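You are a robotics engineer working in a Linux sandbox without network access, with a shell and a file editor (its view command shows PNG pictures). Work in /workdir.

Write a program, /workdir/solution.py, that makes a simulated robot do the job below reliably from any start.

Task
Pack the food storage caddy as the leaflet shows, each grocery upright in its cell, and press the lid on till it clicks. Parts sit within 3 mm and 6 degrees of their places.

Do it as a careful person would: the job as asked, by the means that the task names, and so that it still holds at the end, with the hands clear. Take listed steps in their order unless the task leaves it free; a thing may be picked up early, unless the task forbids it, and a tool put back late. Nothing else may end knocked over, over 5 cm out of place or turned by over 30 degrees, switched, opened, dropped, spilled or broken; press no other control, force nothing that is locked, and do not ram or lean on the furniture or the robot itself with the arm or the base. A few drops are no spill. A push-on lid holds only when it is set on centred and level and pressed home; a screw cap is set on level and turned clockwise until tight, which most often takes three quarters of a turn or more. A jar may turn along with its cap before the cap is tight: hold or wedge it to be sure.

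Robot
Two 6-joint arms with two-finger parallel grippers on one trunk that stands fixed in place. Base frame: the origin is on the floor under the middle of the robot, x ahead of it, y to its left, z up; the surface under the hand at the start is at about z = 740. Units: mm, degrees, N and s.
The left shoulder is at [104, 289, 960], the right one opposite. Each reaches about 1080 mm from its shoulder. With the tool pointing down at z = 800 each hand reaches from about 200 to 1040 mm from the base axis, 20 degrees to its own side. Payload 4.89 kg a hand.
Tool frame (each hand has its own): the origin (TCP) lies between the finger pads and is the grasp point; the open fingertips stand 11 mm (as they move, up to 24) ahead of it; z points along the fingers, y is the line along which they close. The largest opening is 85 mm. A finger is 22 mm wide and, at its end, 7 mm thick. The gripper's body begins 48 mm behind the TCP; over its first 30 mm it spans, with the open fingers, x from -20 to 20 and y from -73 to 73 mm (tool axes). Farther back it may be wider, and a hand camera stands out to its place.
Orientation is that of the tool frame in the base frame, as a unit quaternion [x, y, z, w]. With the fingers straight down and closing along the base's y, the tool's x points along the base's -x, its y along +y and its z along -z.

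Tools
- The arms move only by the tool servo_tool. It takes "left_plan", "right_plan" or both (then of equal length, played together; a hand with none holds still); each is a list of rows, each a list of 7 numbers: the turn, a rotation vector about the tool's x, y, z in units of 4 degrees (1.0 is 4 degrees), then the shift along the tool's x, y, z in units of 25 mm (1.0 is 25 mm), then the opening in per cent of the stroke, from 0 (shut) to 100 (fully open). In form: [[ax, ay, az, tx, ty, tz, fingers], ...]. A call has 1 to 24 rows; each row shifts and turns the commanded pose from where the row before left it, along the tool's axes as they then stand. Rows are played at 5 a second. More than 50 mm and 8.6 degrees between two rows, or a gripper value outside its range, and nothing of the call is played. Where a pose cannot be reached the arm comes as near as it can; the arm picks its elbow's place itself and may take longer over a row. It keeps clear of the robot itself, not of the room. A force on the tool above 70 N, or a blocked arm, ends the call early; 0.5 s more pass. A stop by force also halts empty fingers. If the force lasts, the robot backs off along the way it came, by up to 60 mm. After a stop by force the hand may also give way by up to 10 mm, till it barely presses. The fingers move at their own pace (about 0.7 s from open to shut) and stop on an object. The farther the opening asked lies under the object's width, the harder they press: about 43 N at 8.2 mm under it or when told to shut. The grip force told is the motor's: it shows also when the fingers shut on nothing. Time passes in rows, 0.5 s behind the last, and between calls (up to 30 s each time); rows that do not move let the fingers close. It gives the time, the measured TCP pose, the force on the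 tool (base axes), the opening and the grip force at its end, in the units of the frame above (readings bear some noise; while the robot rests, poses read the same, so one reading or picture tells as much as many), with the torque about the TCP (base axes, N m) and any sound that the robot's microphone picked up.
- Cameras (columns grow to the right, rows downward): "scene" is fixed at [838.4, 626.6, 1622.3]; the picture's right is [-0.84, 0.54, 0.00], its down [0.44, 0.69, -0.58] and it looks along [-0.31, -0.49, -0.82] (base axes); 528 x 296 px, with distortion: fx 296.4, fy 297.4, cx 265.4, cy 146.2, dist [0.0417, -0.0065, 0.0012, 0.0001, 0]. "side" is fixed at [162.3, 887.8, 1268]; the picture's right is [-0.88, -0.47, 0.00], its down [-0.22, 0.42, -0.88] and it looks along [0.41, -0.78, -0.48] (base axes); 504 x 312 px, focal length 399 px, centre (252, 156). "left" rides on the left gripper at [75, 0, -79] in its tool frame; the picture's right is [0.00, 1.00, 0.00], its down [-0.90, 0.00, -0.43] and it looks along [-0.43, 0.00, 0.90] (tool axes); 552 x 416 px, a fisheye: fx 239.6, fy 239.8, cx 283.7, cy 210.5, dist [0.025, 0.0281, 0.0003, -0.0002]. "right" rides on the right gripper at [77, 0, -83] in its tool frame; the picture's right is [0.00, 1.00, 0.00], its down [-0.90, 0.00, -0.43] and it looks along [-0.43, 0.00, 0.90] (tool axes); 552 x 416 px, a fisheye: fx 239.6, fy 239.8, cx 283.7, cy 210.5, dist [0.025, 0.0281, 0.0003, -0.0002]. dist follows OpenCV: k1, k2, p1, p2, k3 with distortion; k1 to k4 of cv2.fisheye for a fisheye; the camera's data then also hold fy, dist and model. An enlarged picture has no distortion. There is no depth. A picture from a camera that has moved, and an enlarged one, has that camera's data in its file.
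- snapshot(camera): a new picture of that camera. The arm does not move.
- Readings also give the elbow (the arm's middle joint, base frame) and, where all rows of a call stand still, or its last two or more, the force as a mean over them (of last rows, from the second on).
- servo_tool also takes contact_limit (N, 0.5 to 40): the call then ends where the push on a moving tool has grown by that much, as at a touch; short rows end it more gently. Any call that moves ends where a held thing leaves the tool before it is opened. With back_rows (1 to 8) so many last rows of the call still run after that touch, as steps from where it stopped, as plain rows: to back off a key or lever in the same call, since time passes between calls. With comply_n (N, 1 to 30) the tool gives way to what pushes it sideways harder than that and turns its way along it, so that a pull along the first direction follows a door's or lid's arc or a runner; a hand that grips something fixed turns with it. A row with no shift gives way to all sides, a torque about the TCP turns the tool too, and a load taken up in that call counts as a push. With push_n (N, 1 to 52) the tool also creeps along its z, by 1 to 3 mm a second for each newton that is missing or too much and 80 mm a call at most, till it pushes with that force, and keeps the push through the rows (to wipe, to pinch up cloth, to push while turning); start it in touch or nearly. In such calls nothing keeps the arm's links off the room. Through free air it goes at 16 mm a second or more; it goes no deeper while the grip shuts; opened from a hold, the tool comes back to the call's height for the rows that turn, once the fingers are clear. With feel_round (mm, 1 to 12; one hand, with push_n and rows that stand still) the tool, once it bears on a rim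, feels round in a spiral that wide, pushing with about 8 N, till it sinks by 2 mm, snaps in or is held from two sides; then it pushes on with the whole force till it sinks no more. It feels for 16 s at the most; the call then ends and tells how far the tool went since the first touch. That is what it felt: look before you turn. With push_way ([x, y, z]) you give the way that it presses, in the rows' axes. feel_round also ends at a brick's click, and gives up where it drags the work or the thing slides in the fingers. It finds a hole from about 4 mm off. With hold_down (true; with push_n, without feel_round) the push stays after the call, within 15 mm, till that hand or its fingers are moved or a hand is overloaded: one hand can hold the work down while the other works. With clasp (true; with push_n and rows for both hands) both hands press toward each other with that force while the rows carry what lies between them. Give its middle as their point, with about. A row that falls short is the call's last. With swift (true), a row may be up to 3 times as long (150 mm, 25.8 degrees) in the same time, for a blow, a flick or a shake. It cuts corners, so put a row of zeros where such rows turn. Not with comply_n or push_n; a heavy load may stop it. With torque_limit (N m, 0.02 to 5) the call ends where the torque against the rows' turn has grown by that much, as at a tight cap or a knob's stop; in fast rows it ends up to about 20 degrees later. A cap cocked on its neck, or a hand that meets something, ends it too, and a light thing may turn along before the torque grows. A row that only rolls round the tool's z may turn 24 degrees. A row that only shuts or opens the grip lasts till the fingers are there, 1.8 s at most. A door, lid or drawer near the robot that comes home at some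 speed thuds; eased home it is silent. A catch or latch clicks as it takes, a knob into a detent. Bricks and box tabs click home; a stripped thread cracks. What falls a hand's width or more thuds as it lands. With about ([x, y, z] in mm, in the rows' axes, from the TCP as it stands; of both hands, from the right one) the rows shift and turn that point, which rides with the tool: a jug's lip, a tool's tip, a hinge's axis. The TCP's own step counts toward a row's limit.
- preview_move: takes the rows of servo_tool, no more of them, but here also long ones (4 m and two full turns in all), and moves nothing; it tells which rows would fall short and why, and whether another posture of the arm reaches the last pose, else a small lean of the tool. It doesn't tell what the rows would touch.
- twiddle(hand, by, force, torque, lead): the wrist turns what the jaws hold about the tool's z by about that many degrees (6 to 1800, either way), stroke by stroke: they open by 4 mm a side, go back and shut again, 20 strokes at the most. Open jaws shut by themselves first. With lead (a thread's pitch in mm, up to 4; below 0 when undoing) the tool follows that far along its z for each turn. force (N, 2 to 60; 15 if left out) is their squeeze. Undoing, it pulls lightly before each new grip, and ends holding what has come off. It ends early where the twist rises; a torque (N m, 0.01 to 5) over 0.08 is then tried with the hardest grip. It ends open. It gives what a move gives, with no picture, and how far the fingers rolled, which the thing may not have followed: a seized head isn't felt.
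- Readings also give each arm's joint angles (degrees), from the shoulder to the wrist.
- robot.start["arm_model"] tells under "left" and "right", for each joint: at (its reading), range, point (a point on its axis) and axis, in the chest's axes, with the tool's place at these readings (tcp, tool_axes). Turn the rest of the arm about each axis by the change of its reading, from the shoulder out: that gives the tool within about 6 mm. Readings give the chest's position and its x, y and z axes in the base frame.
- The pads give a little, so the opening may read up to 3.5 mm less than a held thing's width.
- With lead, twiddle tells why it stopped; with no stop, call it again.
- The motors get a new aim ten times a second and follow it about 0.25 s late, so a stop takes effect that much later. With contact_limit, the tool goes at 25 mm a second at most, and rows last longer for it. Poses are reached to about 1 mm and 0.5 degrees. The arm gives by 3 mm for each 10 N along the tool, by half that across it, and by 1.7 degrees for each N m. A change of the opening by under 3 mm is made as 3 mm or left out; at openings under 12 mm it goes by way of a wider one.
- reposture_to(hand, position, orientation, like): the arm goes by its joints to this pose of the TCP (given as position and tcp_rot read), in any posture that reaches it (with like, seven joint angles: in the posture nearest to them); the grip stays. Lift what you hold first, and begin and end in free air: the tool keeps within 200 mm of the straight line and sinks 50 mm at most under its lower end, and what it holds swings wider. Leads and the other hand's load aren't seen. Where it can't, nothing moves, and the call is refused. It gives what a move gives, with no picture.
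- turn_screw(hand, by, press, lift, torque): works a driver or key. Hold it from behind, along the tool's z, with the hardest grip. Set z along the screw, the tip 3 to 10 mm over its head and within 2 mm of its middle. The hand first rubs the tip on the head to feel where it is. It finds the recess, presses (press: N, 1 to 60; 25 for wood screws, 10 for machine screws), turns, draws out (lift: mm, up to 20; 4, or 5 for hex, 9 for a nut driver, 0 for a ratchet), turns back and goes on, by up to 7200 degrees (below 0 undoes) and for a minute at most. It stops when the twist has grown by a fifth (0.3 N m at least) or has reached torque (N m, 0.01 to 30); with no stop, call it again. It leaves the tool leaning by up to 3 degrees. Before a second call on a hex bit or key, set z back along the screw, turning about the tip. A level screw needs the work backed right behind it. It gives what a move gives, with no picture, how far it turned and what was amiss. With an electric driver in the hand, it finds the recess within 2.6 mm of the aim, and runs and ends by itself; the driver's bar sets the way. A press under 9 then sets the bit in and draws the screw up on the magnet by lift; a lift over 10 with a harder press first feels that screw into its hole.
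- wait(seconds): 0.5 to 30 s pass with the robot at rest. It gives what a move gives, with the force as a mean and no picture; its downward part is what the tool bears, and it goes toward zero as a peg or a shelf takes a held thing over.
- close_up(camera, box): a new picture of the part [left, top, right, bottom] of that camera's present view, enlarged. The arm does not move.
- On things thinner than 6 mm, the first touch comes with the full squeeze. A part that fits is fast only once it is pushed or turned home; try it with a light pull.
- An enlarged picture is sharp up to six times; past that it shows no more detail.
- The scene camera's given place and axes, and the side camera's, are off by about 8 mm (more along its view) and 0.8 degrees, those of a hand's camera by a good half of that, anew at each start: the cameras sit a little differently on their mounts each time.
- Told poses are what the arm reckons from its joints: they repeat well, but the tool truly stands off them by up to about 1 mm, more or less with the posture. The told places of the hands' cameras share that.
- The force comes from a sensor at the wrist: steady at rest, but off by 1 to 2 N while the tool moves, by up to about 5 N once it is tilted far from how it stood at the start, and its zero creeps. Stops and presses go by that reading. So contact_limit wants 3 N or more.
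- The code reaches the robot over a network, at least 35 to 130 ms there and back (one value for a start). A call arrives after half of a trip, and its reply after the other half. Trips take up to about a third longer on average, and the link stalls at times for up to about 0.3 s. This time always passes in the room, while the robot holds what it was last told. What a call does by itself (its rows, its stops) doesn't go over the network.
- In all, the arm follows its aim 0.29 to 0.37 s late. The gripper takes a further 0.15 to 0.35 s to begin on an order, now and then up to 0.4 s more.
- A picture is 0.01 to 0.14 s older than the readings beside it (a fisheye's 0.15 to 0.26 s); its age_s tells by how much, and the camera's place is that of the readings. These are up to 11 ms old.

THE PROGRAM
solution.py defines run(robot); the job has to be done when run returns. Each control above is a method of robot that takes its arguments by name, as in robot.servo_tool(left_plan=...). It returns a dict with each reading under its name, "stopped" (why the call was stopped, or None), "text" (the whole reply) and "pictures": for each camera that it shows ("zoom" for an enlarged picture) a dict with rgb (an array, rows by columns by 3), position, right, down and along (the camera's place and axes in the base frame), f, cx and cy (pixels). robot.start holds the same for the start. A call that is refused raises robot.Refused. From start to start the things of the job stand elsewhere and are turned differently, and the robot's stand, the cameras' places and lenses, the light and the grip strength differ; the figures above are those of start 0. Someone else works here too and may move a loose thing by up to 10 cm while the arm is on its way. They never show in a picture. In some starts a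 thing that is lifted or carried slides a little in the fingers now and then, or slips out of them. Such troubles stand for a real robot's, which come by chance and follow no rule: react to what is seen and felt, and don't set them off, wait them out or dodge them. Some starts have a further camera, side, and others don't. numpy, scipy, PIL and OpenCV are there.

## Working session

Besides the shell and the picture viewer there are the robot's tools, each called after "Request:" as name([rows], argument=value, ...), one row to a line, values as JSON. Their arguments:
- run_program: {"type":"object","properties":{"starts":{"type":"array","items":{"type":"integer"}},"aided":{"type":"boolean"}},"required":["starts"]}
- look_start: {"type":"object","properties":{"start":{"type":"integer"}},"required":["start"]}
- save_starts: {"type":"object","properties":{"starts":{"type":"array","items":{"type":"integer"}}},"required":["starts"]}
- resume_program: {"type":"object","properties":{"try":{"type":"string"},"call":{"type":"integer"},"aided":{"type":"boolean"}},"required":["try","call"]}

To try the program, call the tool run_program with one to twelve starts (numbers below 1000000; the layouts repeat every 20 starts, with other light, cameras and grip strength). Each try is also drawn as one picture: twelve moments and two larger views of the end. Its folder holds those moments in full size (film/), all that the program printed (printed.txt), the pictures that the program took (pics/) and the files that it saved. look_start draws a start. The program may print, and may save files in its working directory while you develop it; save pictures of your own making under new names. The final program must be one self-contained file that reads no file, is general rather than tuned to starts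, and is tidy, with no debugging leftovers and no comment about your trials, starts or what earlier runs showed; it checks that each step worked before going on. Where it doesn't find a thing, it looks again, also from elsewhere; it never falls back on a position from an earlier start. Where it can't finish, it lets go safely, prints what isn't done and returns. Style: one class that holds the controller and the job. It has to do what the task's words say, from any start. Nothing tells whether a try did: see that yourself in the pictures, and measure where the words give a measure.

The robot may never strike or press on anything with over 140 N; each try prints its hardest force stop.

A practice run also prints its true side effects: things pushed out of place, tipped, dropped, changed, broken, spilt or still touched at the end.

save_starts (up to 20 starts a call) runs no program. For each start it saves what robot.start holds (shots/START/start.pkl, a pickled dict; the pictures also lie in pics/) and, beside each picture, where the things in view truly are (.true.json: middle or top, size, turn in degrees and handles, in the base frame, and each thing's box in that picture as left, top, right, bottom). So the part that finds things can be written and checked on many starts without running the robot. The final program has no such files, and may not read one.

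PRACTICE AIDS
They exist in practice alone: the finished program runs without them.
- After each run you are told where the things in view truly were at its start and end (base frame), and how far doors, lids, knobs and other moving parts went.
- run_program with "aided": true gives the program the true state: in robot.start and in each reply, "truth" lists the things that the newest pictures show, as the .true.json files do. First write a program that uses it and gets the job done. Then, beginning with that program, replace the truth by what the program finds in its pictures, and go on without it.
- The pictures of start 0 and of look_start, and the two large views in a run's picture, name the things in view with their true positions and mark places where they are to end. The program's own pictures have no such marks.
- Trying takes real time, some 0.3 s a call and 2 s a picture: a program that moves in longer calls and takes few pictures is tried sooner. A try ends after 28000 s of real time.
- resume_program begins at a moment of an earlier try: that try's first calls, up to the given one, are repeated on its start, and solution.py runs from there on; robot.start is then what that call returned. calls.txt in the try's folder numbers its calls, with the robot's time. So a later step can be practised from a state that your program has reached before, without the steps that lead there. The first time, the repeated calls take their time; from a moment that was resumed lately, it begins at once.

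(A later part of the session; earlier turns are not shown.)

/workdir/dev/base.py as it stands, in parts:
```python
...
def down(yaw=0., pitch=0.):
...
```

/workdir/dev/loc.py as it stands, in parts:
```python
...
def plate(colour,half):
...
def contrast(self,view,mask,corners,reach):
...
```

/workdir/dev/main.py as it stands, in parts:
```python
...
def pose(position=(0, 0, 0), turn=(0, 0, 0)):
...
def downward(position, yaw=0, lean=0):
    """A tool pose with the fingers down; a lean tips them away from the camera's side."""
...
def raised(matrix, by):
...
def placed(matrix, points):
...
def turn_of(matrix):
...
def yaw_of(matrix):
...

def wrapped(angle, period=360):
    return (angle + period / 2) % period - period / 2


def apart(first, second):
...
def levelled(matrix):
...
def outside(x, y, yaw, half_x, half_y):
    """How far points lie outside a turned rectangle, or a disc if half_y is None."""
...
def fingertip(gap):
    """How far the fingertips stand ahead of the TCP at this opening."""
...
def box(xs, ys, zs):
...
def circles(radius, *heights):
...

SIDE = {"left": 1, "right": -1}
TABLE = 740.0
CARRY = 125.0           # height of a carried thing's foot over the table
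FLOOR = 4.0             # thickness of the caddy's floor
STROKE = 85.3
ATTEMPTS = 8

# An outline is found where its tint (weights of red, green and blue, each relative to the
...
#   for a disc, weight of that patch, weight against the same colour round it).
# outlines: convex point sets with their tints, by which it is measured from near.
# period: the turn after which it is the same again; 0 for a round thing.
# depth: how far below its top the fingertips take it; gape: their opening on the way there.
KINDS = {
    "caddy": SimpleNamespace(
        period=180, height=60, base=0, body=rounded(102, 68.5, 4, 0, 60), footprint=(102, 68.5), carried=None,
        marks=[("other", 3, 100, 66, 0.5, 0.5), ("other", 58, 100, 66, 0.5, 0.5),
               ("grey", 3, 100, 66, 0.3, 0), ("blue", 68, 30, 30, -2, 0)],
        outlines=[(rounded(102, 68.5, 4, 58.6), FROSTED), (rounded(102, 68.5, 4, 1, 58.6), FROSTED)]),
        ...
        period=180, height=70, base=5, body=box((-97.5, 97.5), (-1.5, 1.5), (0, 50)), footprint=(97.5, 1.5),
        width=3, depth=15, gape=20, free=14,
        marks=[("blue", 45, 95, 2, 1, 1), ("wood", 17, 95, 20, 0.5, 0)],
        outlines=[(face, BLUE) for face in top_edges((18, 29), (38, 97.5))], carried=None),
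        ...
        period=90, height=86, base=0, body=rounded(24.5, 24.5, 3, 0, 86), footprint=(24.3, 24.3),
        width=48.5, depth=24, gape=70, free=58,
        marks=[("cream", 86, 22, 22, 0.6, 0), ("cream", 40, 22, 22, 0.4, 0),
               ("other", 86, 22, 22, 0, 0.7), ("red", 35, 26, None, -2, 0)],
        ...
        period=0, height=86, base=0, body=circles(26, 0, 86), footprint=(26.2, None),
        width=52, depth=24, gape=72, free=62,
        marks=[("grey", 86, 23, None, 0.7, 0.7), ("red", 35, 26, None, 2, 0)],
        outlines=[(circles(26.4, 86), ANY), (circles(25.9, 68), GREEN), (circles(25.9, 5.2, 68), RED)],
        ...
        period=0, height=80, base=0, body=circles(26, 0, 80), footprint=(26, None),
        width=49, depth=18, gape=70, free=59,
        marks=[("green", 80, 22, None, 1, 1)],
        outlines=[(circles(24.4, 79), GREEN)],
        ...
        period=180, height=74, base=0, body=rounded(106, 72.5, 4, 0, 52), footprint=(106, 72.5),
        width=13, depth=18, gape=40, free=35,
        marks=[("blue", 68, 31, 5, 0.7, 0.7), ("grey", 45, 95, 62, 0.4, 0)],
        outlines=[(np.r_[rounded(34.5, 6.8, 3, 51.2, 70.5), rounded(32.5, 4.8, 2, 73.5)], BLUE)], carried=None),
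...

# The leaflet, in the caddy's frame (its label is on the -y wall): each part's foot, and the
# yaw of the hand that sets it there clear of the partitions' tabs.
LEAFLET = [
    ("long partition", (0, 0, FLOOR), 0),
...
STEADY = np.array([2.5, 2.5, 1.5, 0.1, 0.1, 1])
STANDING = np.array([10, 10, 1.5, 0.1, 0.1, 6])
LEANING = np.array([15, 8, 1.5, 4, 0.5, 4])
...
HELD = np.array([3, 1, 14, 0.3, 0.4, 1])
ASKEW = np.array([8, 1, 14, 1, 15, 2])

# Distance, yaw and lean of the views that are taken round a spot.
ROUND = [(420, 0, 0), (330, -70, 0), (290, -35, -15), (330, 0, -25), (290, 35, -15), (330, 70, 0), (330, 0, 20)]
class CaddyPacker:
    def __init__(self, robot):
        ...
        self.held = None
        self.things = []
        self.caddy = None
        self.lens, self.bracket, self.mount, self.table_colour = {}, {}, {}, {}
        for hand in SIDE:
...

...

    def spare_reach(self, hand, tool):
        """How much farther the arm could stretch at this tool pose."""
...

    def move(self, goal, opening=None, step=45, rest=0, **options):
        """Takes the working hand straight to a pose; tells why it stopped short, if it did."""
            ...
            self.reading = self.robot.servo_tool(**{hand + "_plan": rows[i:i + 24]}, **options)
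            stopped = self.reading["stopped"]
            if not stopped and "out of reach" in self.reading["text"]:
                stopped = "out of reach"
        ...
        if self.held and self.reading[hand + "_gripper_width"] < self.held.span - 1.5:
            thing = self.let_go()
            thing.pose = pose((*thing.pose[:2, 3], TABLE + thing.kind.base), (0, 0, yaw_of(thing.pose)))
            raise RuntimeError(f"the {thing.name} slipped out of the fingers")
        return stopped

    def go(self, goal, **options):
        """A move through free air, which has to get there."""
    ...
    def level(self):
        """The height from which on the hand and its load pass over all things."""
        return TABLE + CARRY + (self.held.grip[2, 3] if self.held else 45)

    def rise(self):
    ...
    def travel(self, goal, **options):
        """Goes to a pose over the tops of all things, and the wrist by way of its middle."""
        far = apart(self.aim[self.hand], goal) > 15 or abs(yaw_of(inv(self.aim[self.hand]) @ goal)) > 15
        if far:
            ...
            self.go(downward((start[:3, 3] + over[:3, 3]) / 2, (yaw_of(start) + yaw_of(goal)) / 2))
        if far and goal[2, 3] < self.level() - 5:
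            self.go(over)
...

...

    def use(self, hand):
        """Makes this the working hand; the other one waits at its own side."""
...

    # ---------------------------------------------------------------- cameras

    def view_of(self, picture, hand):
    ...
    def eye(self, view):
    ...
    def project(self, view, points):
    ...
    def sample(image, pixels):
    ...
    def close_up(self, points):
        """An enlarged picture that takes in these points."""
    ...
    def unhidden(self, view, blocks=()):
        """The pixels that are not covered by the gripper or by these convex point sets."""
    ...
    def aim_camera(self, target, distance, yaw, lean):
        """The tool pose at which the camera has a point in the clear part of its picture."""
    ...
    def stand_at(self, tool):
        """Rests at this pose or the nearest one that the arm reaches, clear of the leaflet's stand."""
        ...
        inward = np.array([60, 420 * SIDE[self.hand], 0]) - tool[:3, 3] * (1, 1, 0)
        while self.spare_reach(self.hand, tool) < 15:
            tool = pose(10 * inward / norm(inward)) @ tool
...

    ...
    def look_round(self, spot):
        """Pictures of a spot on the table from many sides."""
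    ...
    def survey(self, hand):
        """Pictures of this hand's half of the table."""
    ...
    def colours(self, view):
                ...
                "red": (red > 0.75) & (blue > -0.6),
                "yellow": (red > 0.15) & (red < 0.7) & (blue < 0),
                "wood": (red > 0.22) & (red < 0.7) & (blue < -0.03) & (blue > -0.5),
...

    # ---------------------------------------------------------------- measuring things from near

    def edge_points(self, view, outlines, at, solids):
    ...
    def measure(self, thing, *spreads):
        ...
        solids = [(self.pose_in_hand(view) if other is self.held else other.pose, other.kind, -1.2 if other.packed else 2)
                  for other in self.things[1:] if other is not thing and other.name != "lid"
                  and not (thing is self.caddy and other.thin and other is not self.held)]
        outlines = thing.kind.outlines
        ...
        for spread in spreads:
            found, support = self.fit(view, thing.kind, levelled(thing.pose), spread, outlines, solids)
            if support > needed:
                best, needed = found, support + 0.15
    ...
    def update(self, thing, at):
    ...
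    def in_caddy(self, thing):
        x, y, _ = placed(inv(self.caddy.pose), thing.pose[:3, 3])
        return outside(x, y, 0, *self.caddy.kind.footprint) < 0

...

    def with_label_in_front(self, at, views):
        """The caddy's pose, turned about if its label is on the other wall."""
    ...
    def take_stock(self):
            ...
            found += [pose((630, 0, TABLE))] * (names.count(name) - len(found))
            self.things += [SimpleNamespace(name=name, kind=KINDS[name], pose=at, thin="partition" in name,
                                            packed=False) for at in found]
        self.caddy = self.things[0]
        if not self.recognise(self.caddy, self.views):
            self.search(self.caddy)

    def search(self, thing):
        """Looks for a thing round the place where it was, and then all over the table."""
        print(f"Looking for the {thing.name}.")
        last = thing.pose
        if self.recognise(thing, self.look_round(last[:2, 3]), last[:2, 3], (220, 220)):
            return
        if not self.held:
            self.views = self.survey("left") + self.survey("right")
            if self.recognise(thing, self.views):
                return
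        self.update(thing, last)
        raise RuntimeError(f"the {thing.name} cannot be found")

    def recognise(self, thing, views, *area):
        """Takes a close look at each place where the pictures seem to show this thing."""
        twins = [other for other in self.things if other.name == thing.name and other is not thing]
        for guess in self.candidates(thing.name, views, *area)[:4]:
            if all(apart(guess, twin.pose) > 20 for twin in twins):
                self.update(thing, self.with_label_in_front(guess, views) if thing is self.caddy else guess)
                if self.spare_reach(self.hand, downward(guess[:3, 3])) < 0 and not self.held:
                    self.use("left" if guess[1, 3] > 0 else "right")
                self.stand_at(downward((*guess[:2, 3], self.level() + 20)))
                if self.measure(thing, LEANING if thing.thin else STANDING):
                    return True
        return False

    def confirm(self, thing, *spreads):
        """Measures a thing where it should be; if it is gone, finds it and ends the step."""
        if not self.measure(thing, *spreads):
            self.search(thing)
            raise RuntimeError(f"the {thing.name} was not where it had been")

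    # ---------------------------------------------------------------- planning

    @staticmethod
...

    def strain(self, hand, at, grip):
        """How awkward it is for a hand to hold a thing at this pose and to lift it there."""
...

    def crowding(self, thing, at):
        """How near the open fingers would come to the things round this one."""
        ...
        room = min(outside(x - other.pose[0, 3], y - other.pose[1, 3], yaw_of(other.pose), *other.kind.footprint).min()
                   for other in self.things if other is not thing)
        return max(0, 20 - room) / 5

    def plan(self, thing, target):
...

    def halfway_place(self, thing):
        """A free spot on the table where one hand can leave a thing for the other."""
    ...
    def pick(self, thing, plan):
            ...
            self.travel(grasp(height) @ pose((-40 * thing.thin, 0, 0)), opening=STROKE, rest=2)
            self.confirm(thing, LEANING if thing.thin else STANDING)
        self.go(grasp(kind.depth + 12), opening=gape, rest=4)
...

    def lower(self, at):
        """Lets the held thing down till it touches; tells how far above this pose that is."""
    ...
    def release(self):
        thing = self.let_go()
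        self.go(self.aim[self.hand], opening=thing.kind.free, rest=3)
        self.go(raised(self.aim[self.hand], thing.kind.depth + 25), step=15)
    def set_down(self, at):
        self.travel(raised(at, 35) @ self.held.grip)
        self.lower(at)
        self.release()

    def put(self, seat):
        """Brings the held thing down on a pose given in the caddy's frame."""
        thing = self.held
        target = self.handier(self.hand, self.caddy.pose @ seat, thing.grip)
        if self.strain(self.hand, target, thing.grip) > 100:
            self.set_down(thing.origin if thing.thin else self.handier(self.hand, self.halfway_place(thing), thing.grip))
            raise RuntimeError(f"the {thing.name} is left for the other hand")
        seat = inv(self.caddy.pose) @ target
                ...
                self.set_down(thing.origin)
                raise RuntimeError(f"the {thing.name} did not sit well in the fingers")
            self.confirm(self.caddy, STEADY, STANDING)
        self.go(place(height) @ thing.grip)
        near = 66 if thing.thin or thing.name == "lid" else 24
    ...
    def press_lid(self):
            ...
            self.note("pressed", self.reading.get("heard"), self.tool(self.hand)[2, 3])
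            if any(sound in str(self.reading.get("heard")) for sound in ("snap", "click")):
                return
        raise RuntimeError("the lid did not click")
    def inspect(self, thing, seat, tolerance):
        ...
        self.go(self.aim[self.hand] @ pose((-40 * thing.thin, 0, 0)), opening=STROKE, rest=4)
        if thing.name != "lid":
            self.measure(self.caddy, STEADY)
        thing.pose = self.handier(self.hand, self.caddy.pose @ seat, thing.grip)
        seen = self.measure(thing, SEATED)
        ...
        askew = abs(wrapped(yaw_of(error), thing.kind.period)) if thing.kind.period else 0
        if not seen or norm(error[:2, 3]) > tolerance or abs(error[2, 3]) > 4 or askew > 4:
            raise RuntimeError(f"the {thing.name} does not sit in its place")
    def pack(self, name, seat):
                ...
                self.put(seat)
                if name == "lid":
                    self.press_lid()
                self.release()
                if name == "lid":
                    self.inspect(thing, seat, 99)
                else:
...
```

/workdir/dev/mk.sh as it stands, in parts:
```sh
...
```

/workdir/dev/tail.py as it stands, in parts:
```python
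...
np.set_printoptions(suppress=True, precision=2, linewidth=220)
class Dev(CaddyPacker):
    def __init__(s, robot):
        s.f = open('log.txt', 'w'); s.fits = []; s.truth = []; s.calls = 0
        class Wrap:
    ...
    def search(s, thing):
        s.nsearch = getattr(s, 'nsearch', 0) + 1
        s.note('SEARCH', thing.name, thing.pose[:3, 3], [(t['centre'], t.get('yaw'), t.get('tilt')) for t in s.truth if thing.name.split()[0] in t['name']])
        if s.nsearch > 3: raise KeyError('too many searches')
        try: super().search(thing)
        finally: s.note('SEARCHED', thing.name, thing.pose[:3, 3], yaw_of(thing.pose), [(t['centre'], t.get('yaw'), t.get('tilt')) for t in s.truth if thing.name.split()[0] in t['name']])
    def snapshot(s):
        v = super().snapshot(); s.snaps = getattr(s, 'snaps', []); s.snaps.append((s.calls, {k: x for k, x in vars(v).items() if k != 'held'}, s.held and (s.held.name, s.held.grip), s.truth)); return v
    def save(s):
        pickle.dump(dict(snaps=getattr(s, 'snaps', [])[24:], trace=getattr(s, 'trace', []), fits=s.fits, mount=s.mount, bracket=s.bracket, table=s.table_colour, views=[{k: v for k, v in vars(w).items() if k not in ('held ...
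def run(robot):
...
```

```bash
cd /workdir/dev; cp main.py main_v2.py; python - <<'E'
s=open('main.py').read()
def rep(a,b,n=1):
    global s
    assert s.count(a)==n,(s.count(a),a); s=s.replace(a,b)
def between(a,b,new):
    global s
    i=s.index(a); j=s.index(b,i); s=s[:i]+new+s[j:]

rep('''def wrapped(angle''','''def tilt_of(matrix):
    """How far a pose's z is off the vertical, whether it points up or down."""
    return np.degrees(np.arccos(min(1, abs(matrix[2, 2]))))


def wrapped(angle''')
rep('''SIDE = {"left": 1, "right": -1}
''','''def plate(colour, half):
    """The body and the tab of a partition."""
    return [(colour, box((-half, half), (-1.5, 1.5), (0, 50))),
            (colour, np.r_[box((-18, 18), [0], [50]), box((-13, 13), [0], [70])])]


def gripper(gap):
    """Points on the fingers, the body and the camera of a hand, in its tool frame."""
    half, tip = gap / 2, fingertip(gap)
    side = np.r_[box(np.linspace(-11, 11, 5), (half, half + 7), np.linspace(-10, tip, 6)),
                 box((-18, 0, 18), (half + 2, half + 12, half + 22), [-15]),
                 box((-20, 0, 20), (half + 12, half + 32), [-40]),
                 box((-20, 0, 20), (0, 25, 50, 73), (-48, -78)),
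                 box((50, 75, 100), (0, 25), (-55, -100))]
    return np.r_[side, side * (1, -1, 1), circles(45, -100, -150, -200)[::4]]


def lettering(word, width, height):
    """A word as it is printed, at four pixels to the millimetre."""
    image = cv2.putText(np.zeros((60, 400), np.uint8), word, (5, 45), cv2.FONT_HERSHEY_SIMPLEX, 1.5, 255, 5)
    x, y, w, h = cv2.boundingRect(image)
    image = cv2.resize(image[y:y + h, x:x + w], (4 * width, 4 * height), interpolation=cv2.INTER_AREA)
    return cv2.GaussianBlur(np.pad(image, 8).astype(np.float32), (0, 0), 1.5)


SIDE = {"left": 1, "right": -1}
OTHER = {"left": "right", "right": "left"}
''')
rep("ATTEMPTS = 8\n","MEETING = (480, 0, 1010)    # where one hand passes a thing to the other\nATTEMPTS = 12\n")
rep('''# outlines: convex point sets with their tints, by which it is measured from near.
''','''# parts: convex point sets with their colours, by which it is told however it lies.
# outlines: convex point sets with their tints, by which it is measured from near.
# crest: the footprint of what stands up over its body.
''')
rep('''footprint=(102, 68.5), carried=None,
''','''footprint=(102, 68.5), crest=None,
        parts=[], carried=None,
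''')
rep('''        width=3, depth=15, gape=20, free=14,
        marks=[("blue"''','''        crest=(18, 1.5), width=3, depth=15, gape=20, free=14, parts=plate("blue", 97.5),
        marks=[("blue"''')
rep('''        width=3, depth=15, gape=20, free=14,
        marks=[("green"''','''        crest=(18, 1.5), width=3, depth=15, gape=20, free=14, parts=plate("green", 64),
        marks=[("green"''')
rep('''        width=48.5, depth=24, gape=70, free=58,
''','''        crest=None, width=48.5, depth=24, gape=70, free=58,
        parts=[("cream", box((-24, 24), (-24, 24), (0.5, 85.5)))],
''')
rep('''        width=52, depth=24, gape=72, free=62,
''','''        crest=None, width=52, depth=24, gape=72, free=62,
        parts=[("red", circles(26, 5, 68)[::3]), ("cream", circles(26, 68, 82)[::3])],
''')
rep('''        width=49, depth=18, gape=70, free=59,
''','''        crest=None, width=49, depth=18, gape=70, free=59,
        parts=[("green", circles(25, 64, 80)[::3]), ("red or green", circles(25.5, 1, 79)[::3]),
               ("red", circles(25, 1, 60)[::3])],
''')
rep('''        width=13, depth=18, gape=40, free=35,
''','''        crest=(35, 7), width=13, depth=18, gape=40, free=35,
        parts=3 * [("blue", box((-34, 34), (-6.5, 6.5), (51, 73)))]
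        + [("other", np.r_[box((-106, 106), (-72, 72), [1]), box((-102, 102), (-68, 68), [50])])],
''')
rep('''}

# The leaflet, in''','''}
RACK = SimpleNamespace(body=box((-105, 105), (-53, 53), (0, 16)), footprint=(105, 53), crest=None)

# The leaflet, in''')
rep('''ASKEW = np.array([8, 1, 14, 1, 15, 2])
''','''ASKEW = np.array([8, 1, 14, 1, 15, 2])
OFFERED = np.array([12, 6, 3, 4, 4, 4])
''')
rep('''        self.things = []
        self.caddy = None
''','''        self.heard = ""
        self.things = []
        self.caddy = self.rack = None
''')
between('    def spare_reach','    def move(','''    def wrist(self, hand, tool):
        """At this tool pose: how much farther the arm could stretch, and the roll of its last joint."""
        shoulder = np.add(self.reading["chest position"], self.robot.start["arm_model"][hand]["point"][0])
        centre = tool[:3, 3] - 242 * tool[:3, 2] - shoulder
        bearing = np.arctan2(centre[1], centre[0]) + SIDE[hand] * np.arcsin(134 / max(134, norm(centre[:2])))
        link = np.cross(tool[:3, 2], (-np.sin(bearing), np.cos(bearing), 0))
        link /= norm(link)
        x, y, _ = -link @ tool[:3, :3]
        return SimpleNamespace(spare=817 - norm(centre - 100 * link), roll=np.degrees(np.arctan2(y, x)))

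''')
rep('''            stopped = self.reading["stopped"]
''','''            self.heard += str(self.reading.get("heard") or "")
            stopped = self.reading["stopped"]
''')
rep('''            thing = self.let_go()
            thing.pose = pose((*thing.pose[:2, 3], TABLE + thing.kind.base), (0, 0, yaw_of(thing.pose)))
            raise RuntimeError(f"the {thing.name} slipped out of the fingers")
''','''            raise self.mislaid(self.let_go(), "slipped out of the fingers")
''')
rep('''        return TABLE + CARRY + (self.held.grip[2, 3] if self.held else 45)
''','''        return TABLE + CARRY + (max(45, self.held.grip[2, 3]) if self.held else 45)
''')
between('        far = apart(self.aim','        if far and goal','''        far = apart(self.aim[self.hand], goal) > 15 or norm(turn_of(inv(self.aim[self.hand]) @ goal)) > 15
        if far:
            self.rise()
        over = raised(goal, max(0, self.level() - goal[2, 3]))
        for _ in range(2):
            start = self.aim[self.hand]
            roll = self.wrist(self.hand, goal).roll - self.wrist(self.hand, start).roll
            if abs(roll) > 120:
                self.go(pose((over[:3, 3] - start[:3, 3]) / 2) @ start @ pose(turn=(0, 0, -roll / 2)))
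''')
rep("while self.spare_reach(self.hand, tool) < 15:","while self.wrist(self.hand, tool).spare < 15:")
rep('''    # ---------------------------------------------------------------- cameras
''','''    def use_for(self, spot):
        """Changes to the other hand if this one is empty and does not reach over a spot."""
        if not self.held and self.wrist(self.hand, downward((*spot, self.level() + 100))).spare < 0:
            self.use("left" if spot[1] > 0 else "right")

    # ---------------------------------------------------------------- cameras
''')
rep('''                "yellow": (red''','''                "red or green": (red > 0.45) | (red < -0.27) & (blue < -0.15),
                "yellow": (red''')
rep('''    # ---------------------------------------------------------------- measuring things from near
''','''    def contrast(self, view, mask, corners, reach):
        """For convex point sets: how much a mask falls across their outlines, and how long these are."""
        flat = np.clip(self.project(view, corners), -20, np.add(mask.shape[::-1], 20)).astype(np.float32)
        angles = np.radians(np.arange(0, 360, 18))
        rim = np.take_along_axis(flat, (flat @ np.array([np.cos(angles), np.sin(angles)])).argmax(1)[..., None], 1)
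        sides = np.roll(rim, -1, 1) - rim
        lengths = norm(sides, axis=-1)
        spots = rim[:, :, None] + sides[:, :, None] * np.linspace(0.08, 0.92, 6)[:, None]
        outward = (sides[..., ::-1] * (reach, -reach) / (lengths[..., None] + 1e-6))[:, :, None]
        mask = cv2.GaussianBlur(mask, (0, 0), 0.6 * reach)
        inner, outer = [self.sample(mask, (spots + way * outward).reshape(len(rim), -1, 2)) for way in (-1, 1)]
        return np.array([((inner - outer).reshape(spots.shape[:3]).mean(-1) * lengths).sum(1), lengths.sum(1)])

    def locate(self, thing, views, middle, half):
        """The pose in an area, upright or not, at which the pictures best show a thing, and its score."""
        kind, chance, count = thing.kind, np.random.default_rng(0), 8000
        pivot, layers = kind.parts[0][1].mean(0), []
        for view, (colour, corners) in product(views, kind.parts):
            alike = [placed(other.pose, points) for other in self.others(thing)
                     for tone, points in other.kind.parts if tone == colour]
            mask = self.colours(view)[colour] * view.clear * (0.3 + 0.7 * self.unhidden(view, alike))
            layers.append((view, mask, corners - pivot))

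        def rated(turns, centres, reach):
            axes = turns.inv().as_matrix()
            foot = centres[:, 2] + ((kind.body - pivot) @ axes)[..., 2].min(1) - TABLE
            centres = centres + np.outer(np.maximum(0, -foot), (0, 0, 1))
            fall, length = sum(self.contrast(view, mask, corners @ axes + centres[:, None], reach)
                               for view, mask, corners in layers)
            return centres, fall / (length + 50) - np.maximum(0, foot) / 1000

        grid = box(*[np.linspace(m - h, m + h, 70) for m, h in zip(middle, half)], TABLE + np.arange(2, 130, 9))
        odds = self.share(views, kind.parts[0][0], grid.reshape(-1, 70, 3)).ravel().astype(float) ** 6 + 1e-9
        tilts = chance.choice((0, 90, 90, 180), count) + chance.normal(size=count) * chance.choice((0, 30), count)
        rolls = chance.choice([0] if thing.thin else [0, 90, 180, 270], count)
        turns = Rotation.from_euler("ZXZ", np.c_[chance.uniform(0, 360, count), tilts, rolls], degrees=True)
        centres, scores = rated(turns, chance.choice(grid, count, p=odds / odds.sum()), 7)
        for keep, size, reach in np.geomspace((200, 12, 7), (4, 0.7, 1.5), 30):
            keep, tries = int(keep), int(max(8, 200 / keep))
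            parents = np.repeat(np.argsort(-scores)[:keep], tries)
            nudges = chance.normal(0, size, (len(parents), 2, 3)) * chance.integers(2, size=(len(parents), 2, 3))
            nudges[::tries] = nudges[1::tries] = 0
            nudges[1::tries, 1] = 120 * np.eye(3)[chance.integers(3, size=keep)]
            turns = turns[parents] * Rotation.from_rotvec(1.5 * nudges[:, 1], degrees=True)
            centres, scores = rated(turns, centres[parents] + 0.6 * nudges[:, 0], reach)
            best = scores.reshape(keep, tries).argmax(1) + np.arange(keep) * tries
            turns, centres, scores = turns[best], centres[best], scores[best]
        best = scores.argmax()
        return pose(centres[best], turns[best].as_rotvec(degrees=True)) @ pose(-pivot), scores[best]

    def right_way_up(self, thing):
        """The pose of a saltine stack, turned on its head if the name on its faces reads that way."""
        word = lettering("SALTINE", 37, 6)
        ways = sorted((thing.pose, thing.pose @ pose((0, 0, thing.kind.height), (180, 0, 0))), key=lambda at: -at[2, 2])
        middle = ways[0] @ pose((0, 0, thing.kind.height / 2))
        across, up = np.meshgrid(np.arange(-26, 26, 0.25), np.arange(18, -18, -0.25))
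        votes = np.array([0.02, 0])
        for yaw, lean in ((70, 20), (0, 20), (0, -25), (-70, 20)):
            self.stand_at(self.aim_camera(middle[:3, 3], 280, yaw, lean))
            view = self.close_up(placed(thing.pose, thing.kind.body))
            for turn in range(0, 360, 90):
                face = middle @ pose(turn=(0, 0, turn)) @ pose((thing.kind.width / 2, 0, 0))
                sight = placed(inv(face), self.eye(view)[:3, 3])
                if sight[0] > 0.3 * norm(sight):
                    matches = []
                    for slant in np.linspace(-0.2, 0.2, 5):
                        pixels = self.project(view, placed(face, np.dstack([0 * up, across, up + slant * across])))
                        seen = self.sample(view.rgb[..., 1].astype(np.float32), pixels)
                        ink = cv2.GaussianBlur(seen, (0, 0), 10) - seen
                        matches.append([cv2.matchTemplate(ink, way, cv2.TM_CCOEFF_NORMED).max()
                                        for way in (word, cv2.flip(word, -1))])
                    votes += np.max(matches, 0) ** 3
        self.note("votes", votes)
        return ways[votes.argmax()]

    # ---------------------------------------------------------------- measuring things from near
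''')
rep('''                  for other in self.things[1:] if other is not thing and other.name != "lid"
''','''                  for other in self.others(thing) if other.name not in ("caddy", "lid")
''')
rep('''            found, support = self.fit(view, thing.kind, levelled(thing.pose), spread, outlines, solids)
''','''            guess = thing.pose if spread is OFFERED else levelled(thing.pose)
            found, support = self.fit(view, thing.kind, guess, spread, outlines, solids)
''')
rep('''    def with_label_in_front''','''    def others(self, thing):
        return [other for other in self.things if other is not thing and other.state != "lost"]

    @staticmethod
    def mislaid(thing, why):
        """Marks a thing as one to be looked for, and gives the setback to raise."""
        thing.state = "lost"
        return RuntimeError(f"the {thing.name} {why}")

    def with_label_in_front''')
between('''            self.things += [SimpleNamespace(name=name''','    # ---------------------------------------------------------------- planning','''            self.things += [SimpleNamespace(name=name, kind=KINDS[name], pose=at, thin="partition" in name,
                                            state="standing", packed=False, tried=[]) for at in found]
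        self.caddy, partitions = self.things[0], [thing.pose for thing in self.things if thing.thin]
        middle = np.mean(partitions, 0)[:2, 3]
        self.rack = SimpleNamespace(kind=RACK, pose=pose((*middle, TABLE), (0, 0, yaw_of(partitions[0]))))
        if not self.recognise_caddy(self.views):
            self.search_caddy()

    def recognise_caddy(self, views, *area):
        """Takes a close look at each place where the pictures seem to show the caddy."""
        last = self.caddy.pose
        for guess in self.candidates("caddy", views, *area)[:3]:
            self.caddy.pose = self.with_label_in_front(guess, views)
            self.use_for(guess[:2, 3])
            self.stand_at(downward((*guess[:2, 3], self.level() + 20)))
            if self.measure(self.caddy, STANDING):
                return True
        self.caddy.pose = last
        return False

    def search_caddy(self):
        """Looks for the caddy round the place where it was, and then from farther off."""
        print("Looking for the caddy.")
        spot = self.caddy.pose[:2, 3]
        for shift in ((0, 0), (0, 200), (0, -200)):
            if self.recognise_caddy(self.look_round(spot + shift), spot + shift, (260, 260)):
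                return
        raise RuntimeError("the caddy cannot be found")

    def search(self, thing):
        """Looks for a thing round its last place and, failing that, all over the table, till two looks agree."""
        print(f"Looking for the {thing.name}.")
        thing.state, middle = "lost", (0, 0, thing.kind.height / 2)
        spot = placed(thing.pose, middle) + (0, 0, 1000)
        for _ in range(5):
            self.use_for(spot[:2])
            at, score = self.locate(thing, self.look_round(spot[:2]), spot[:2], (220, 220))
            if score < 0.2:
                at, _ = self.locate(thing, self.survey("left") + self.survey("right"), (600, 0), (400, 560))
            elif norm(placed(at, middle) - spot) < 10:
                break
            spot = placed(at, middle)
        else:
            raise RuntimeError(f"the {thing.name} cannot be found")
        thing.pose = at
        if thing.name == "saltine stack":
            thing.pose = self.right_way_up(thing)
        stands = thing.pose[2, 2] > 0.995 and thing.pose[2, 3] < TABLE + 5
        thing.state = "standing" if stands and not thing.thin and not self.in_caddy(thing) else "fallen"

''')
rep('''            self.caddy.pose = self.with_label_in_front(guess, views)
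''','''            self.update(self.caddy, self.with_label_in_front(guess, views))
''')
rep('''        self.caddy.pose = last
''','''        self.update(self.caddy, last)
''')
between('    def strain(','    def crowding','''    def effort(self, hand, tool):
        """How near a tool pose is to the arm's limits."""
        wrist = self.wrist(hand, tool)
        if wrist.spare < 8 or abs(wrist.roll) > 163:
            return np.inf
        return max(0, 40 - wrist.spare) / 16 + max(0, abs(wrist.roll) - 130) / 30

    def strain(self, hand, at, grip):
        """How awkward it is for a hand to hold a thing upright at this pose and to lift it there."""
        tool = raised(at, TABLE + CARRY - at[2, 3]) @ grip
        return self.effort(hand, tool) + (yaw_of(tool) / 100) ** 2 if abs(yaw_of(tool)) <= 110 else np.inf

''')
rep('''                   for other in self.things if other is not thing)
        return max(0, 20 - room) / 5
''','''                   for other in self.others(thing))
        return max(0, 20 - room) / 5

    def room(self, thing, points):
        """How far points stay clear of the table and of all things but this one."""
        gaps = [points[:, 2] - TABLE]
        for other in self.others(thing) + [self.rack]:
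            x, y, z = placed(inv(other.pose), points).T
            gap = np.max([outside(x, y, 0, *other.kind.footprint), z - other.kind.body[:, 2].max(), -z], 0)
            if other is self.caddy:
                gap = np.maximum(gap, np.minimum(-3 - outside(x, y, 0, *other.kind.footprint), z - FLOOR))
            gaps.append(gap)
            if other.kind.crest:
                gaps.append(np.max([outside(x, y, 0, *other.kind.crest), z - other.kind.height, -z], 0))
        return np.min(gaps)
''')
rep('''    def halfway_place(self, thing):''','''    def holds(self, thing):
        """All ways to close the fingers on a thing as it lies: its pose, the tool's, and the width between them."""
        kind = thing.kind
        for turn in range(0, 360, kind.period or 15):
            at = thing.pose @ pose(turn=(0, 0, turn))
            for lean in (0, 15, -15):
                yield at, at @ self.grip_of(kind, lean), kind.width
            for roll in (0, 180):
                if thing.thin:
                    for x, side in product(np.arange(kind.footprint[0] - 14, 40, -15), (90, -90)):
                        tips = at @ pose((x, 0, 25), (side, 0, 0)) @ pose(turn=(0, 0, roll))
                        if tips[2, 2] < -0.9:
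                            tips = raised(downward(tips[:3, 3], yaw_of(tips)), -25 * abs(at[2, 2]))
                        yield at, tips @ pose((0, 0, -fingertip(50))), 50
                elif thing.name != "lid":
                    for lean in (75, 90, 105, 135):
                        tips = at @ downward((0, 0, 20), 0, -lean) @ pose((0, 0, 12), (0, 0, roll))
                        yield at, tips @ pose((0, 0, -fingertip(kind.width))), kind.width

    def plan_retrieval(self, thing, target):
        """The safest way to take a thing that does not stand as it should."""
        best = SimpleNamespace(cost=np.inf)
        for (at, tool, width), hand, margin in product(self.holds(thing), SIDE, (20, 10)):
            if tool[2, 2] > -0.68 or (width != thing.kind.width and margin > 10):
                continue
            grip, bearer = inv(at) @ tool, hand
            cost = self.effort(hand, tool) + self.effort(hand, raised(tool, CARRY)) + tilt_of(tool) / 12 - margin / 20
            cost += max(0, placed(tool, (0, 0, -242))[0] - max(740, tool[0, 3])) / 20
            cost += 4 * sum(norm((inv(earlier) @ tool)[:3, 2:] - ((0, 0), (0, 0), (1, 0))) < 15 for earlier in thing.tried)
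            if not self.from_above(grip):
                meeting = self.plan_meeting(hand, thing, grip)
                cost, bearer = cost + 2 + meeting.cost + abs(grip[0, 3]) / 60, OTHER[hand]
            top_grip = self.grip_of(thing.kind, 0)
            cost += min(4, self.strain(bearer, self.handier(bearer, target, top_grip), top_grip))
            if cost < best.cost:
                points = np.vstack([placed(tool @ pose((0, 0, -back)), gripper(width + margin)) for back in (0, 30)])
                cost += 1.5 * max(0, 4 - self.room(thing, points))
                if cost < best.cost:
                    best = SimpleNamespace(cost=cost, hand=hand, at=at, tool=tool, width=width, gape=width + margin)
        return best

    @staticmethod
    def from_above(grip):
        return grip[2, 2] < -0.8

    def plan_meeting(self, giver, thing, grip):
        """How to hold a thing out so that the other hand can take it by its top; both hands slant inward."""
        sum_way, cross_way = grip[:3, 2] + (0, 0, -1), grip[:3, 2] - (0, 0, -1)
        axes, _ = Rotation.align_vectors([(0, 0, -1), (0, -SIDE[giver], 0)], [sum_way, cross_way])
        offered = pose(turn=axes.as_rotvec(degrees=True)) @ pose((0, 0, -thing.kind.height / 2))
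        best = SimpleNamespace(cost=np.inf)
        for yaw, turn in product((0, 25, -25), (0, 180)):
            at = pose(MEETING, (0, 0, yaw)) @ offered
            giving, taking = at @ grip, at @ pose(turn=(0, 0, turn)) @ self.grip_of(thing.kind, 0)
            cameras = norm((giving @ self.bracket[giver] - taking @ self.bracket[OTHER[giver]])[:3, 3])
            cost = (self.effort(giver, giving) + self.effort(OTHER[giver], taking)
                    + abs(yaw) / 50 + turn / 360 + max(0, 150 - cameras) / 10)
            if cost < best.cost:
                best = SimpleNamespace(cost=cost, giving=giving, turn=turn)
        return best

    def halfway_place(self, thing):''')
between('''            self.confirm(thing, LEANING if''','''    def lower(self''','''            if not self.measure(thing, LEANING if thing.thin else STANDING):
                raise self.mislaid(thing, "is not where it was")
        self.go(grasp(kind.depth + 12), opening=gape, rest=4)
        if self.move(grasp(), step=5, contact_limit=6, rest=1):
            raise self.mislaid(thing, "was in the fingers' way")
        self.clasp(thing, kind.width, gape)
        thing.grip, thing.origin, self.held = plan.grip, grasp() @ inv(plan.grip), thing
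        self.go(grasp(20), step=10)
        self.go(grasp(CARRY), step=30)

    def clasp(self, thing, width, gape):
        """Shuts the fingers on a thing where the hand stands."""
        self.go(self.aim[self.hand], opening=max(0, width - 9), rest=3)
        span = self.reading[self.hand + "_gripper_width"]
        if not -min(4, width / 2) < span - width < 4:
            self.go(self.aim[self.hand], opening=gape, rest=3)
            self.move(self.aim[self.hand] @ pose((0, 0, -40)), step=15)
            raise self.mislaid(thing, "was not caught by the fingers")
        thing.span, thing.free, self.heard = span, max(width + 10, thing.kind.free), ""

    def retrieve(self, thing, target):
        """Picks up a thing that has fallen, leans or lies on something."""
        plan = self.plan_retrieval(thing, target)
        if plan.cost == np.inf:
            raise self.mislaid(thing, "lies out of reach")
        self.use(plan.hand)
        thing.tried.append(plan.tool)
        self.travel(plan.tool @ pose((0, 0, -70)), opening=plan.gape, rest=3)
        beyond = 5 * (plan.width != thing.kind.width)
        if not self.move(plan.tool @ pose((0, 0, -6)), step=4, contact_limit=5):
            self.move(plan.tool @ pose((0, 0, beyond)), step=1.2, contact_limit=4)
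        if (inv(self.tool(self.hand)) @ plan.tool)[2, 3] > 7:
            self.move(plan.tool @ pose((0, 0, -60)), step=15)
            raise self.mislaid(thing, "could not be got at")
        tool = self.aim[self.hand]
        self.clasp(thing, plan.width, plan.gape)
        thing.grip, thing.origin, self.held = inv(plan.at) @ tool, plan.at, thing
        self.go(tool @ pose((0, 0, -18)), step=6)
        self.go(raised(self.aim[self.hand], CARRY), step=20)
        if not self.from_above(thing.grip):
            self.hand_over(thing)
        thing.origin, thing.state = self.handier(self.hand, self.halfway_place(thing), thing.grip), "standing"

    def hand_over(self, thing):
        """Passes a thing that is held by its side to the other hand, which takes it by its top."""
        giver, kind = self.hand, thing.kind
        plan, top_grip = self.plan_meeting(giver, thing, thing.grip), self.grip_of(kind, 0)
        self.travel(plan.giving, rest=2)
        self.let_go().pose @= pose(turn=(0, 0, plan.turn))
        self.hand = OTHER[giver]
        try:
            self.travel(thing.pose @ top_grip @ pose((-40 * thing.thin, 0, -90)), opening=STROKE)
            self.go(thing.pose @ top_grip @ pose((-40 * thing.thin, 0, -kind.depth - 20)), rest=2)
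            offered = thing.pose
            self.measure(thing, OFFERED)
            tool = offered @ pose((inv(offered) @ thing.pose)[:3, 3]) @ top_grip if not kind.period else thing.pose @ top_grip
            self.go(tool @ pose((0, 0, -kind.depth - 12)), opening=kind.gape + 4, rest=3)
            self.go(tool, step=5, contact_limit=6, rest=1)
            self.clasp(thing, kind.width, kind.gape)
        except RuntimeError:
            self.move(self.aim[self.hand] @ pose((0, 0, -60)))
            self.use(giver)
            self.held = thing
            self.set_down(thing.origin)
            raise self.mislaid(thing, "could not be passed to the other hand")
        self.hand = giver
        self.go(self.aim[giver], opening=66, rest=3)
        self.go(self.aim[giver] @ pose((0, 0, -70)), step=15)
        self.use(OTHER[giver])
        thing.grip, self.held = top_grip, thing

    def fetch(self, name, target):
        """Picks up the handiest thing of this name that is not yet packed; one that went astray comes first."""
        loose = [thing for thing in self.things if thing.name == name and not thing.packed]
        loose = [thing for thing in loose if thing.state != "standing" or self.in_caddy(thing)][:1] or loose
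        if loose[0].state == "lost":
            self.search(loose[0])
        if loose[0].state == "fallen":
            return self.retrieve(loose[0], target)
        plan, thing = min(((self.plan(thing, target), thing) for thing in loose), key=lambda pair: pair[0].cost)
        if plan.cost == np.inf:
            plan = self.plan(thing, self.halfway_place(thing))
        if plan.cost == np.inf:
            raise self.mislaid(thing, "stands out of reach")
        return self.pick(thing, plan)

''')
rep("opening=thing.kind.free, rest=3)","opening=thing.free, rest=3)")
rep('''        self.lower(at)
        self.release()
''','''        self.lower(at)
        thing = self.held
        self.release()
        if thing.thin:
            thing.state = "lost"
''')
rep('''            self.set_down(thing.origin if thing.thin else self.handier(self.hand, self.halfway_place(thing), thing.grip))
''','''            self.set_down(self.handier(self.hand, self.halfway_place(thing), thing.grip))
''')
rep('''                raise RuntimeError(f"the {thing.name} did not sit well in the fingers")
            self.confirm(self.caddy, STEADY, STANDING)
''','''                raise self.mislaid(thing, "did not sit well in the fingers")
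            if not self.measure(self.caddy, STEADY, STANDING):
                self.search_caddy()
                raise RuntimeError("the caddy was not where it had been")
''')
rep('''            if any(sound in str(self.reading.get("heard")) for sound in ("snap", "click")):
''','''            if "snap" in self.heard or "click" in self.heard:
''')
rep('''        if not seen or norm(error[:2, 3]) > tolerance''','''        if not seen:
            raise self.mislaid(thing, "is not seen in its place")
        if norm(error[:2, 3]) > tolerance''')
rep('''                if name == "lid":
                    self.inspect(thing, seat, 99)
                else:
                    self.inspect(thing, seat, 2.2 + 0.3 * attempt)
''','''                if name != "lid":
                    self.inspect(thing, seat, 2.2 + 0.3 * attempt)
''')
rep('''        if thing.name != "lid":
            self.measure(self.caddy, STEADY)
''','''        self.measure(self.caddy, STEADY)
''')
open('main.py','w').write(s)
E
grep -n "spare_reach\|confirm\|recognise(" main.py tail.py; python -c "import numpy,scipy,sys;print(numpy.__version__,scipy.__version__,sys.version)"
```

```text
2.3.5 1.16.1 3.13.15 (main, Aug  5 2026, 12:25:43) [GCC 15.3.0]
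```

```bash
cd /workdir/dev; python - <<'E'
s=open('main.py').read()
def rep(a,b,n=1):
    global s
    assert s.count(a)==n,(s.count(a),a); s=s.replace(a,b)
rep('''        self.let_go().pose @= pose(turn=(0, 0, plan.turn))
''','''        thing.pose = self.let_go().pose @ pose(turn=(0, 0, plan.turn))
''')
rep('''            offered = thing.pose
''','')
rep('''            tool = offered @ pose((inv(offered) @ thing.pose)[:3, 3]) @ top_grip if not kind.period else thing.pose @ top_grip
''','''            tool = thing.pose @ top_grip
''')
rep('''            cost += 4 * sum(norm((inv(earlier) @ tool)[:3, 2:] - ((0, 0), (0, 0), (1, 0))) < 15 for earlier in thing.tried)
''','''            cost += 4 * sum(norm(earlier[:3, 3] - tool[:3, 3]) < 12 and abs(earlier[:3, 1] @ tool[:3, 1]) > 0.97
                            for earlier in thing.tried)
''')
open('main.py','w').write(s)
s=open('tail.py').read()
rep('''        if s.nsearch > 3: raise KeyError('too many searches')
''','''        if s.nsearch > s.most: raise KeyError('too many searches')
''')
rep("class Dev(CaddyPacker):\n","class Dev(CaddyPacker):\n    most = 8\n")
rep("thing.pose[:3, 3], [(t['centre'], t.get('yaw'), t.get('tilt')) for t in s.truth if thing.name.split()[0] in t['name']])\n        if","thing.pose[:3, 3])\n        if")
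rep("s.note('SEARCHED', thing.name, thing.pose[:3, 3], yaw_of(thing.pose), [(t['centre'], t.get('yaw'), t.get('tilt')) for t in s.truth if thing.name.split()[0] in t['name']])",
    "s.note('SEARCHED', thing.name, thing.state, s.versus(thing, thing.pose))")
rep('''    def snapshot(s):''','''    def versus(s, thing, at):
        mid = placed(at, (0, 0, thing.kind.height / 2)); full = {'lid': 'caddy lid', 'can': 'tomato paste can', 'jar': 'salsa jar'}.get(thing.name, thing.name)
        tt = [t for t in s.truth if t['name'] == full]; t = min(tt, key=lambda t: norm(t['centre'] - mid)) if tt else None
        return '%s tilt %.0f' % (mid.round(0), np.degrees(np.arccos(np.clip(at[2, 2], -1, 1)))) + (' err %s true tilt %s' % ((t['centre'] - mid).round(0), t.get('tilt')) if t else '')
    def locate(s, thing, views, middle, half):
        at, score = super().locate(thing, views, middle, half)
        s.located = getattr(s, 'located', []) + [dict(name=thing.name, at=at, score=score, middle=middle, half=half, views=[{k: x for k, x in vars(v).items() if k not in ('held', 'colours', 'clear')} for v in views], known=[(o.name, o.pose) for o in s.others(thing)], rack=s.rack.pose, truth=s.truth)]
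        s.note(' LOCATE', len(s.located) - 1, thing.name, '%.2f' % score, s.versus(thing, at)); return at, score
    def plan_retrieval(s, thing, target):
        p = super().plan_retrieval(thing, target)
        if p.cost < 1e9:
            g = inv(p.at) @ p.tool
            s.note(' RETRIEVE', thing.name, 'cost %.1f' % p.cost, p.hand, 'tilt %.0f' % tilt_of(p.tool), 'roll %.0f' % s.wrist(p.hand, p.tool).roll, 'grip', g[:3, 3].round(0), g[:3, 2].round(2), 'gape', p.gape, 'room %.1f' % s.room(thing, placed(p.tool, gripper(p.gape))))
        return p
    def hand_over(s, thing):
        s.note(' HANDOVER'); super().hand_over(thing); s.note(' HANDED', s.versus(thing, s.tool(s.hand) @ inv(thing.grip)))
    def snapshot(s):''')
rep("v = super().snapshot(); s.snaps = getattr(s, 'snaps', []); s.snaps.append((s.calls, {k: x for k, x in vars(v).items() if k != 'held'}, s.held and (s.held.name, s.held.grip), s.truth)); return v","return super().snapshot()")
rep("snaps=getattr(s, 'snaps', [])[24:],","located=getattr(s, 'located', []),")
open('tail.py','w').write(s)
E
cat > x_rec.py <<'E'

class Rec(Dev):
    most = 20
    def pack(s, name, seat):
        s.n = getattr(s, 'n', -1) + 1
        if s.n in (1, 3, 5, 7):
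            s.fetch(name, s.caddy.pose @ seat); thing = s.held; at = s.halfway_place(thing)
            if thing.thin: at = min((pose((x, y, 740)) for x in range(400, 700, 30) for y in range(-250, 251, 30)), key=lambda a: -s.room(thing, placed(a, [(0, 0, 10)]) * (1, 1, 0) + (0, 0, 750)) * 0 - min(150, min(apart(a, o.pose) - o.kind.footprint[0] for o in s.others(thing))) + norm(a[:2, 3] - (550, 100)) / 10)
            tool = downward((at[0, 3], at[1, 3], 740 + thing.grip[2, 3] + 25), yaw_of(s.aim[s.hand]) * 0.5) @ pose(turn=(30, 0, 0) if thing.thin else (0, 42, 0))
            s.travel(tool); s.let_go(); s.move(tool, opening=STROKE, rest=8); s.move(tool @ pose((0, 0, -60))); thing.state = 'lost'; s.note('DROP', name)
        super().pack(name, seat)
        if s.n == 7: raise RuntimeError('enough')
def run(robot):
    d = Rec(robot)
    try: d.do_job()
    except Exception: d.note(traceback.format_exc()); print(traceback.format_exc()[-300:])
    d.save()
E
cat ev.sh; sh mk.sh dev/x_rec.py
```

```text
cd /workdir; for r in "$@"; do echo "== $r $(tail -1 $r/printed.txt | cut -c1-100)"; grep -E 'MOVED|SETBACK|LOST|SEARCH|KEY|Error' $r/log.txt | grep -v 'heard snap' | cut -c1-210; done
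```

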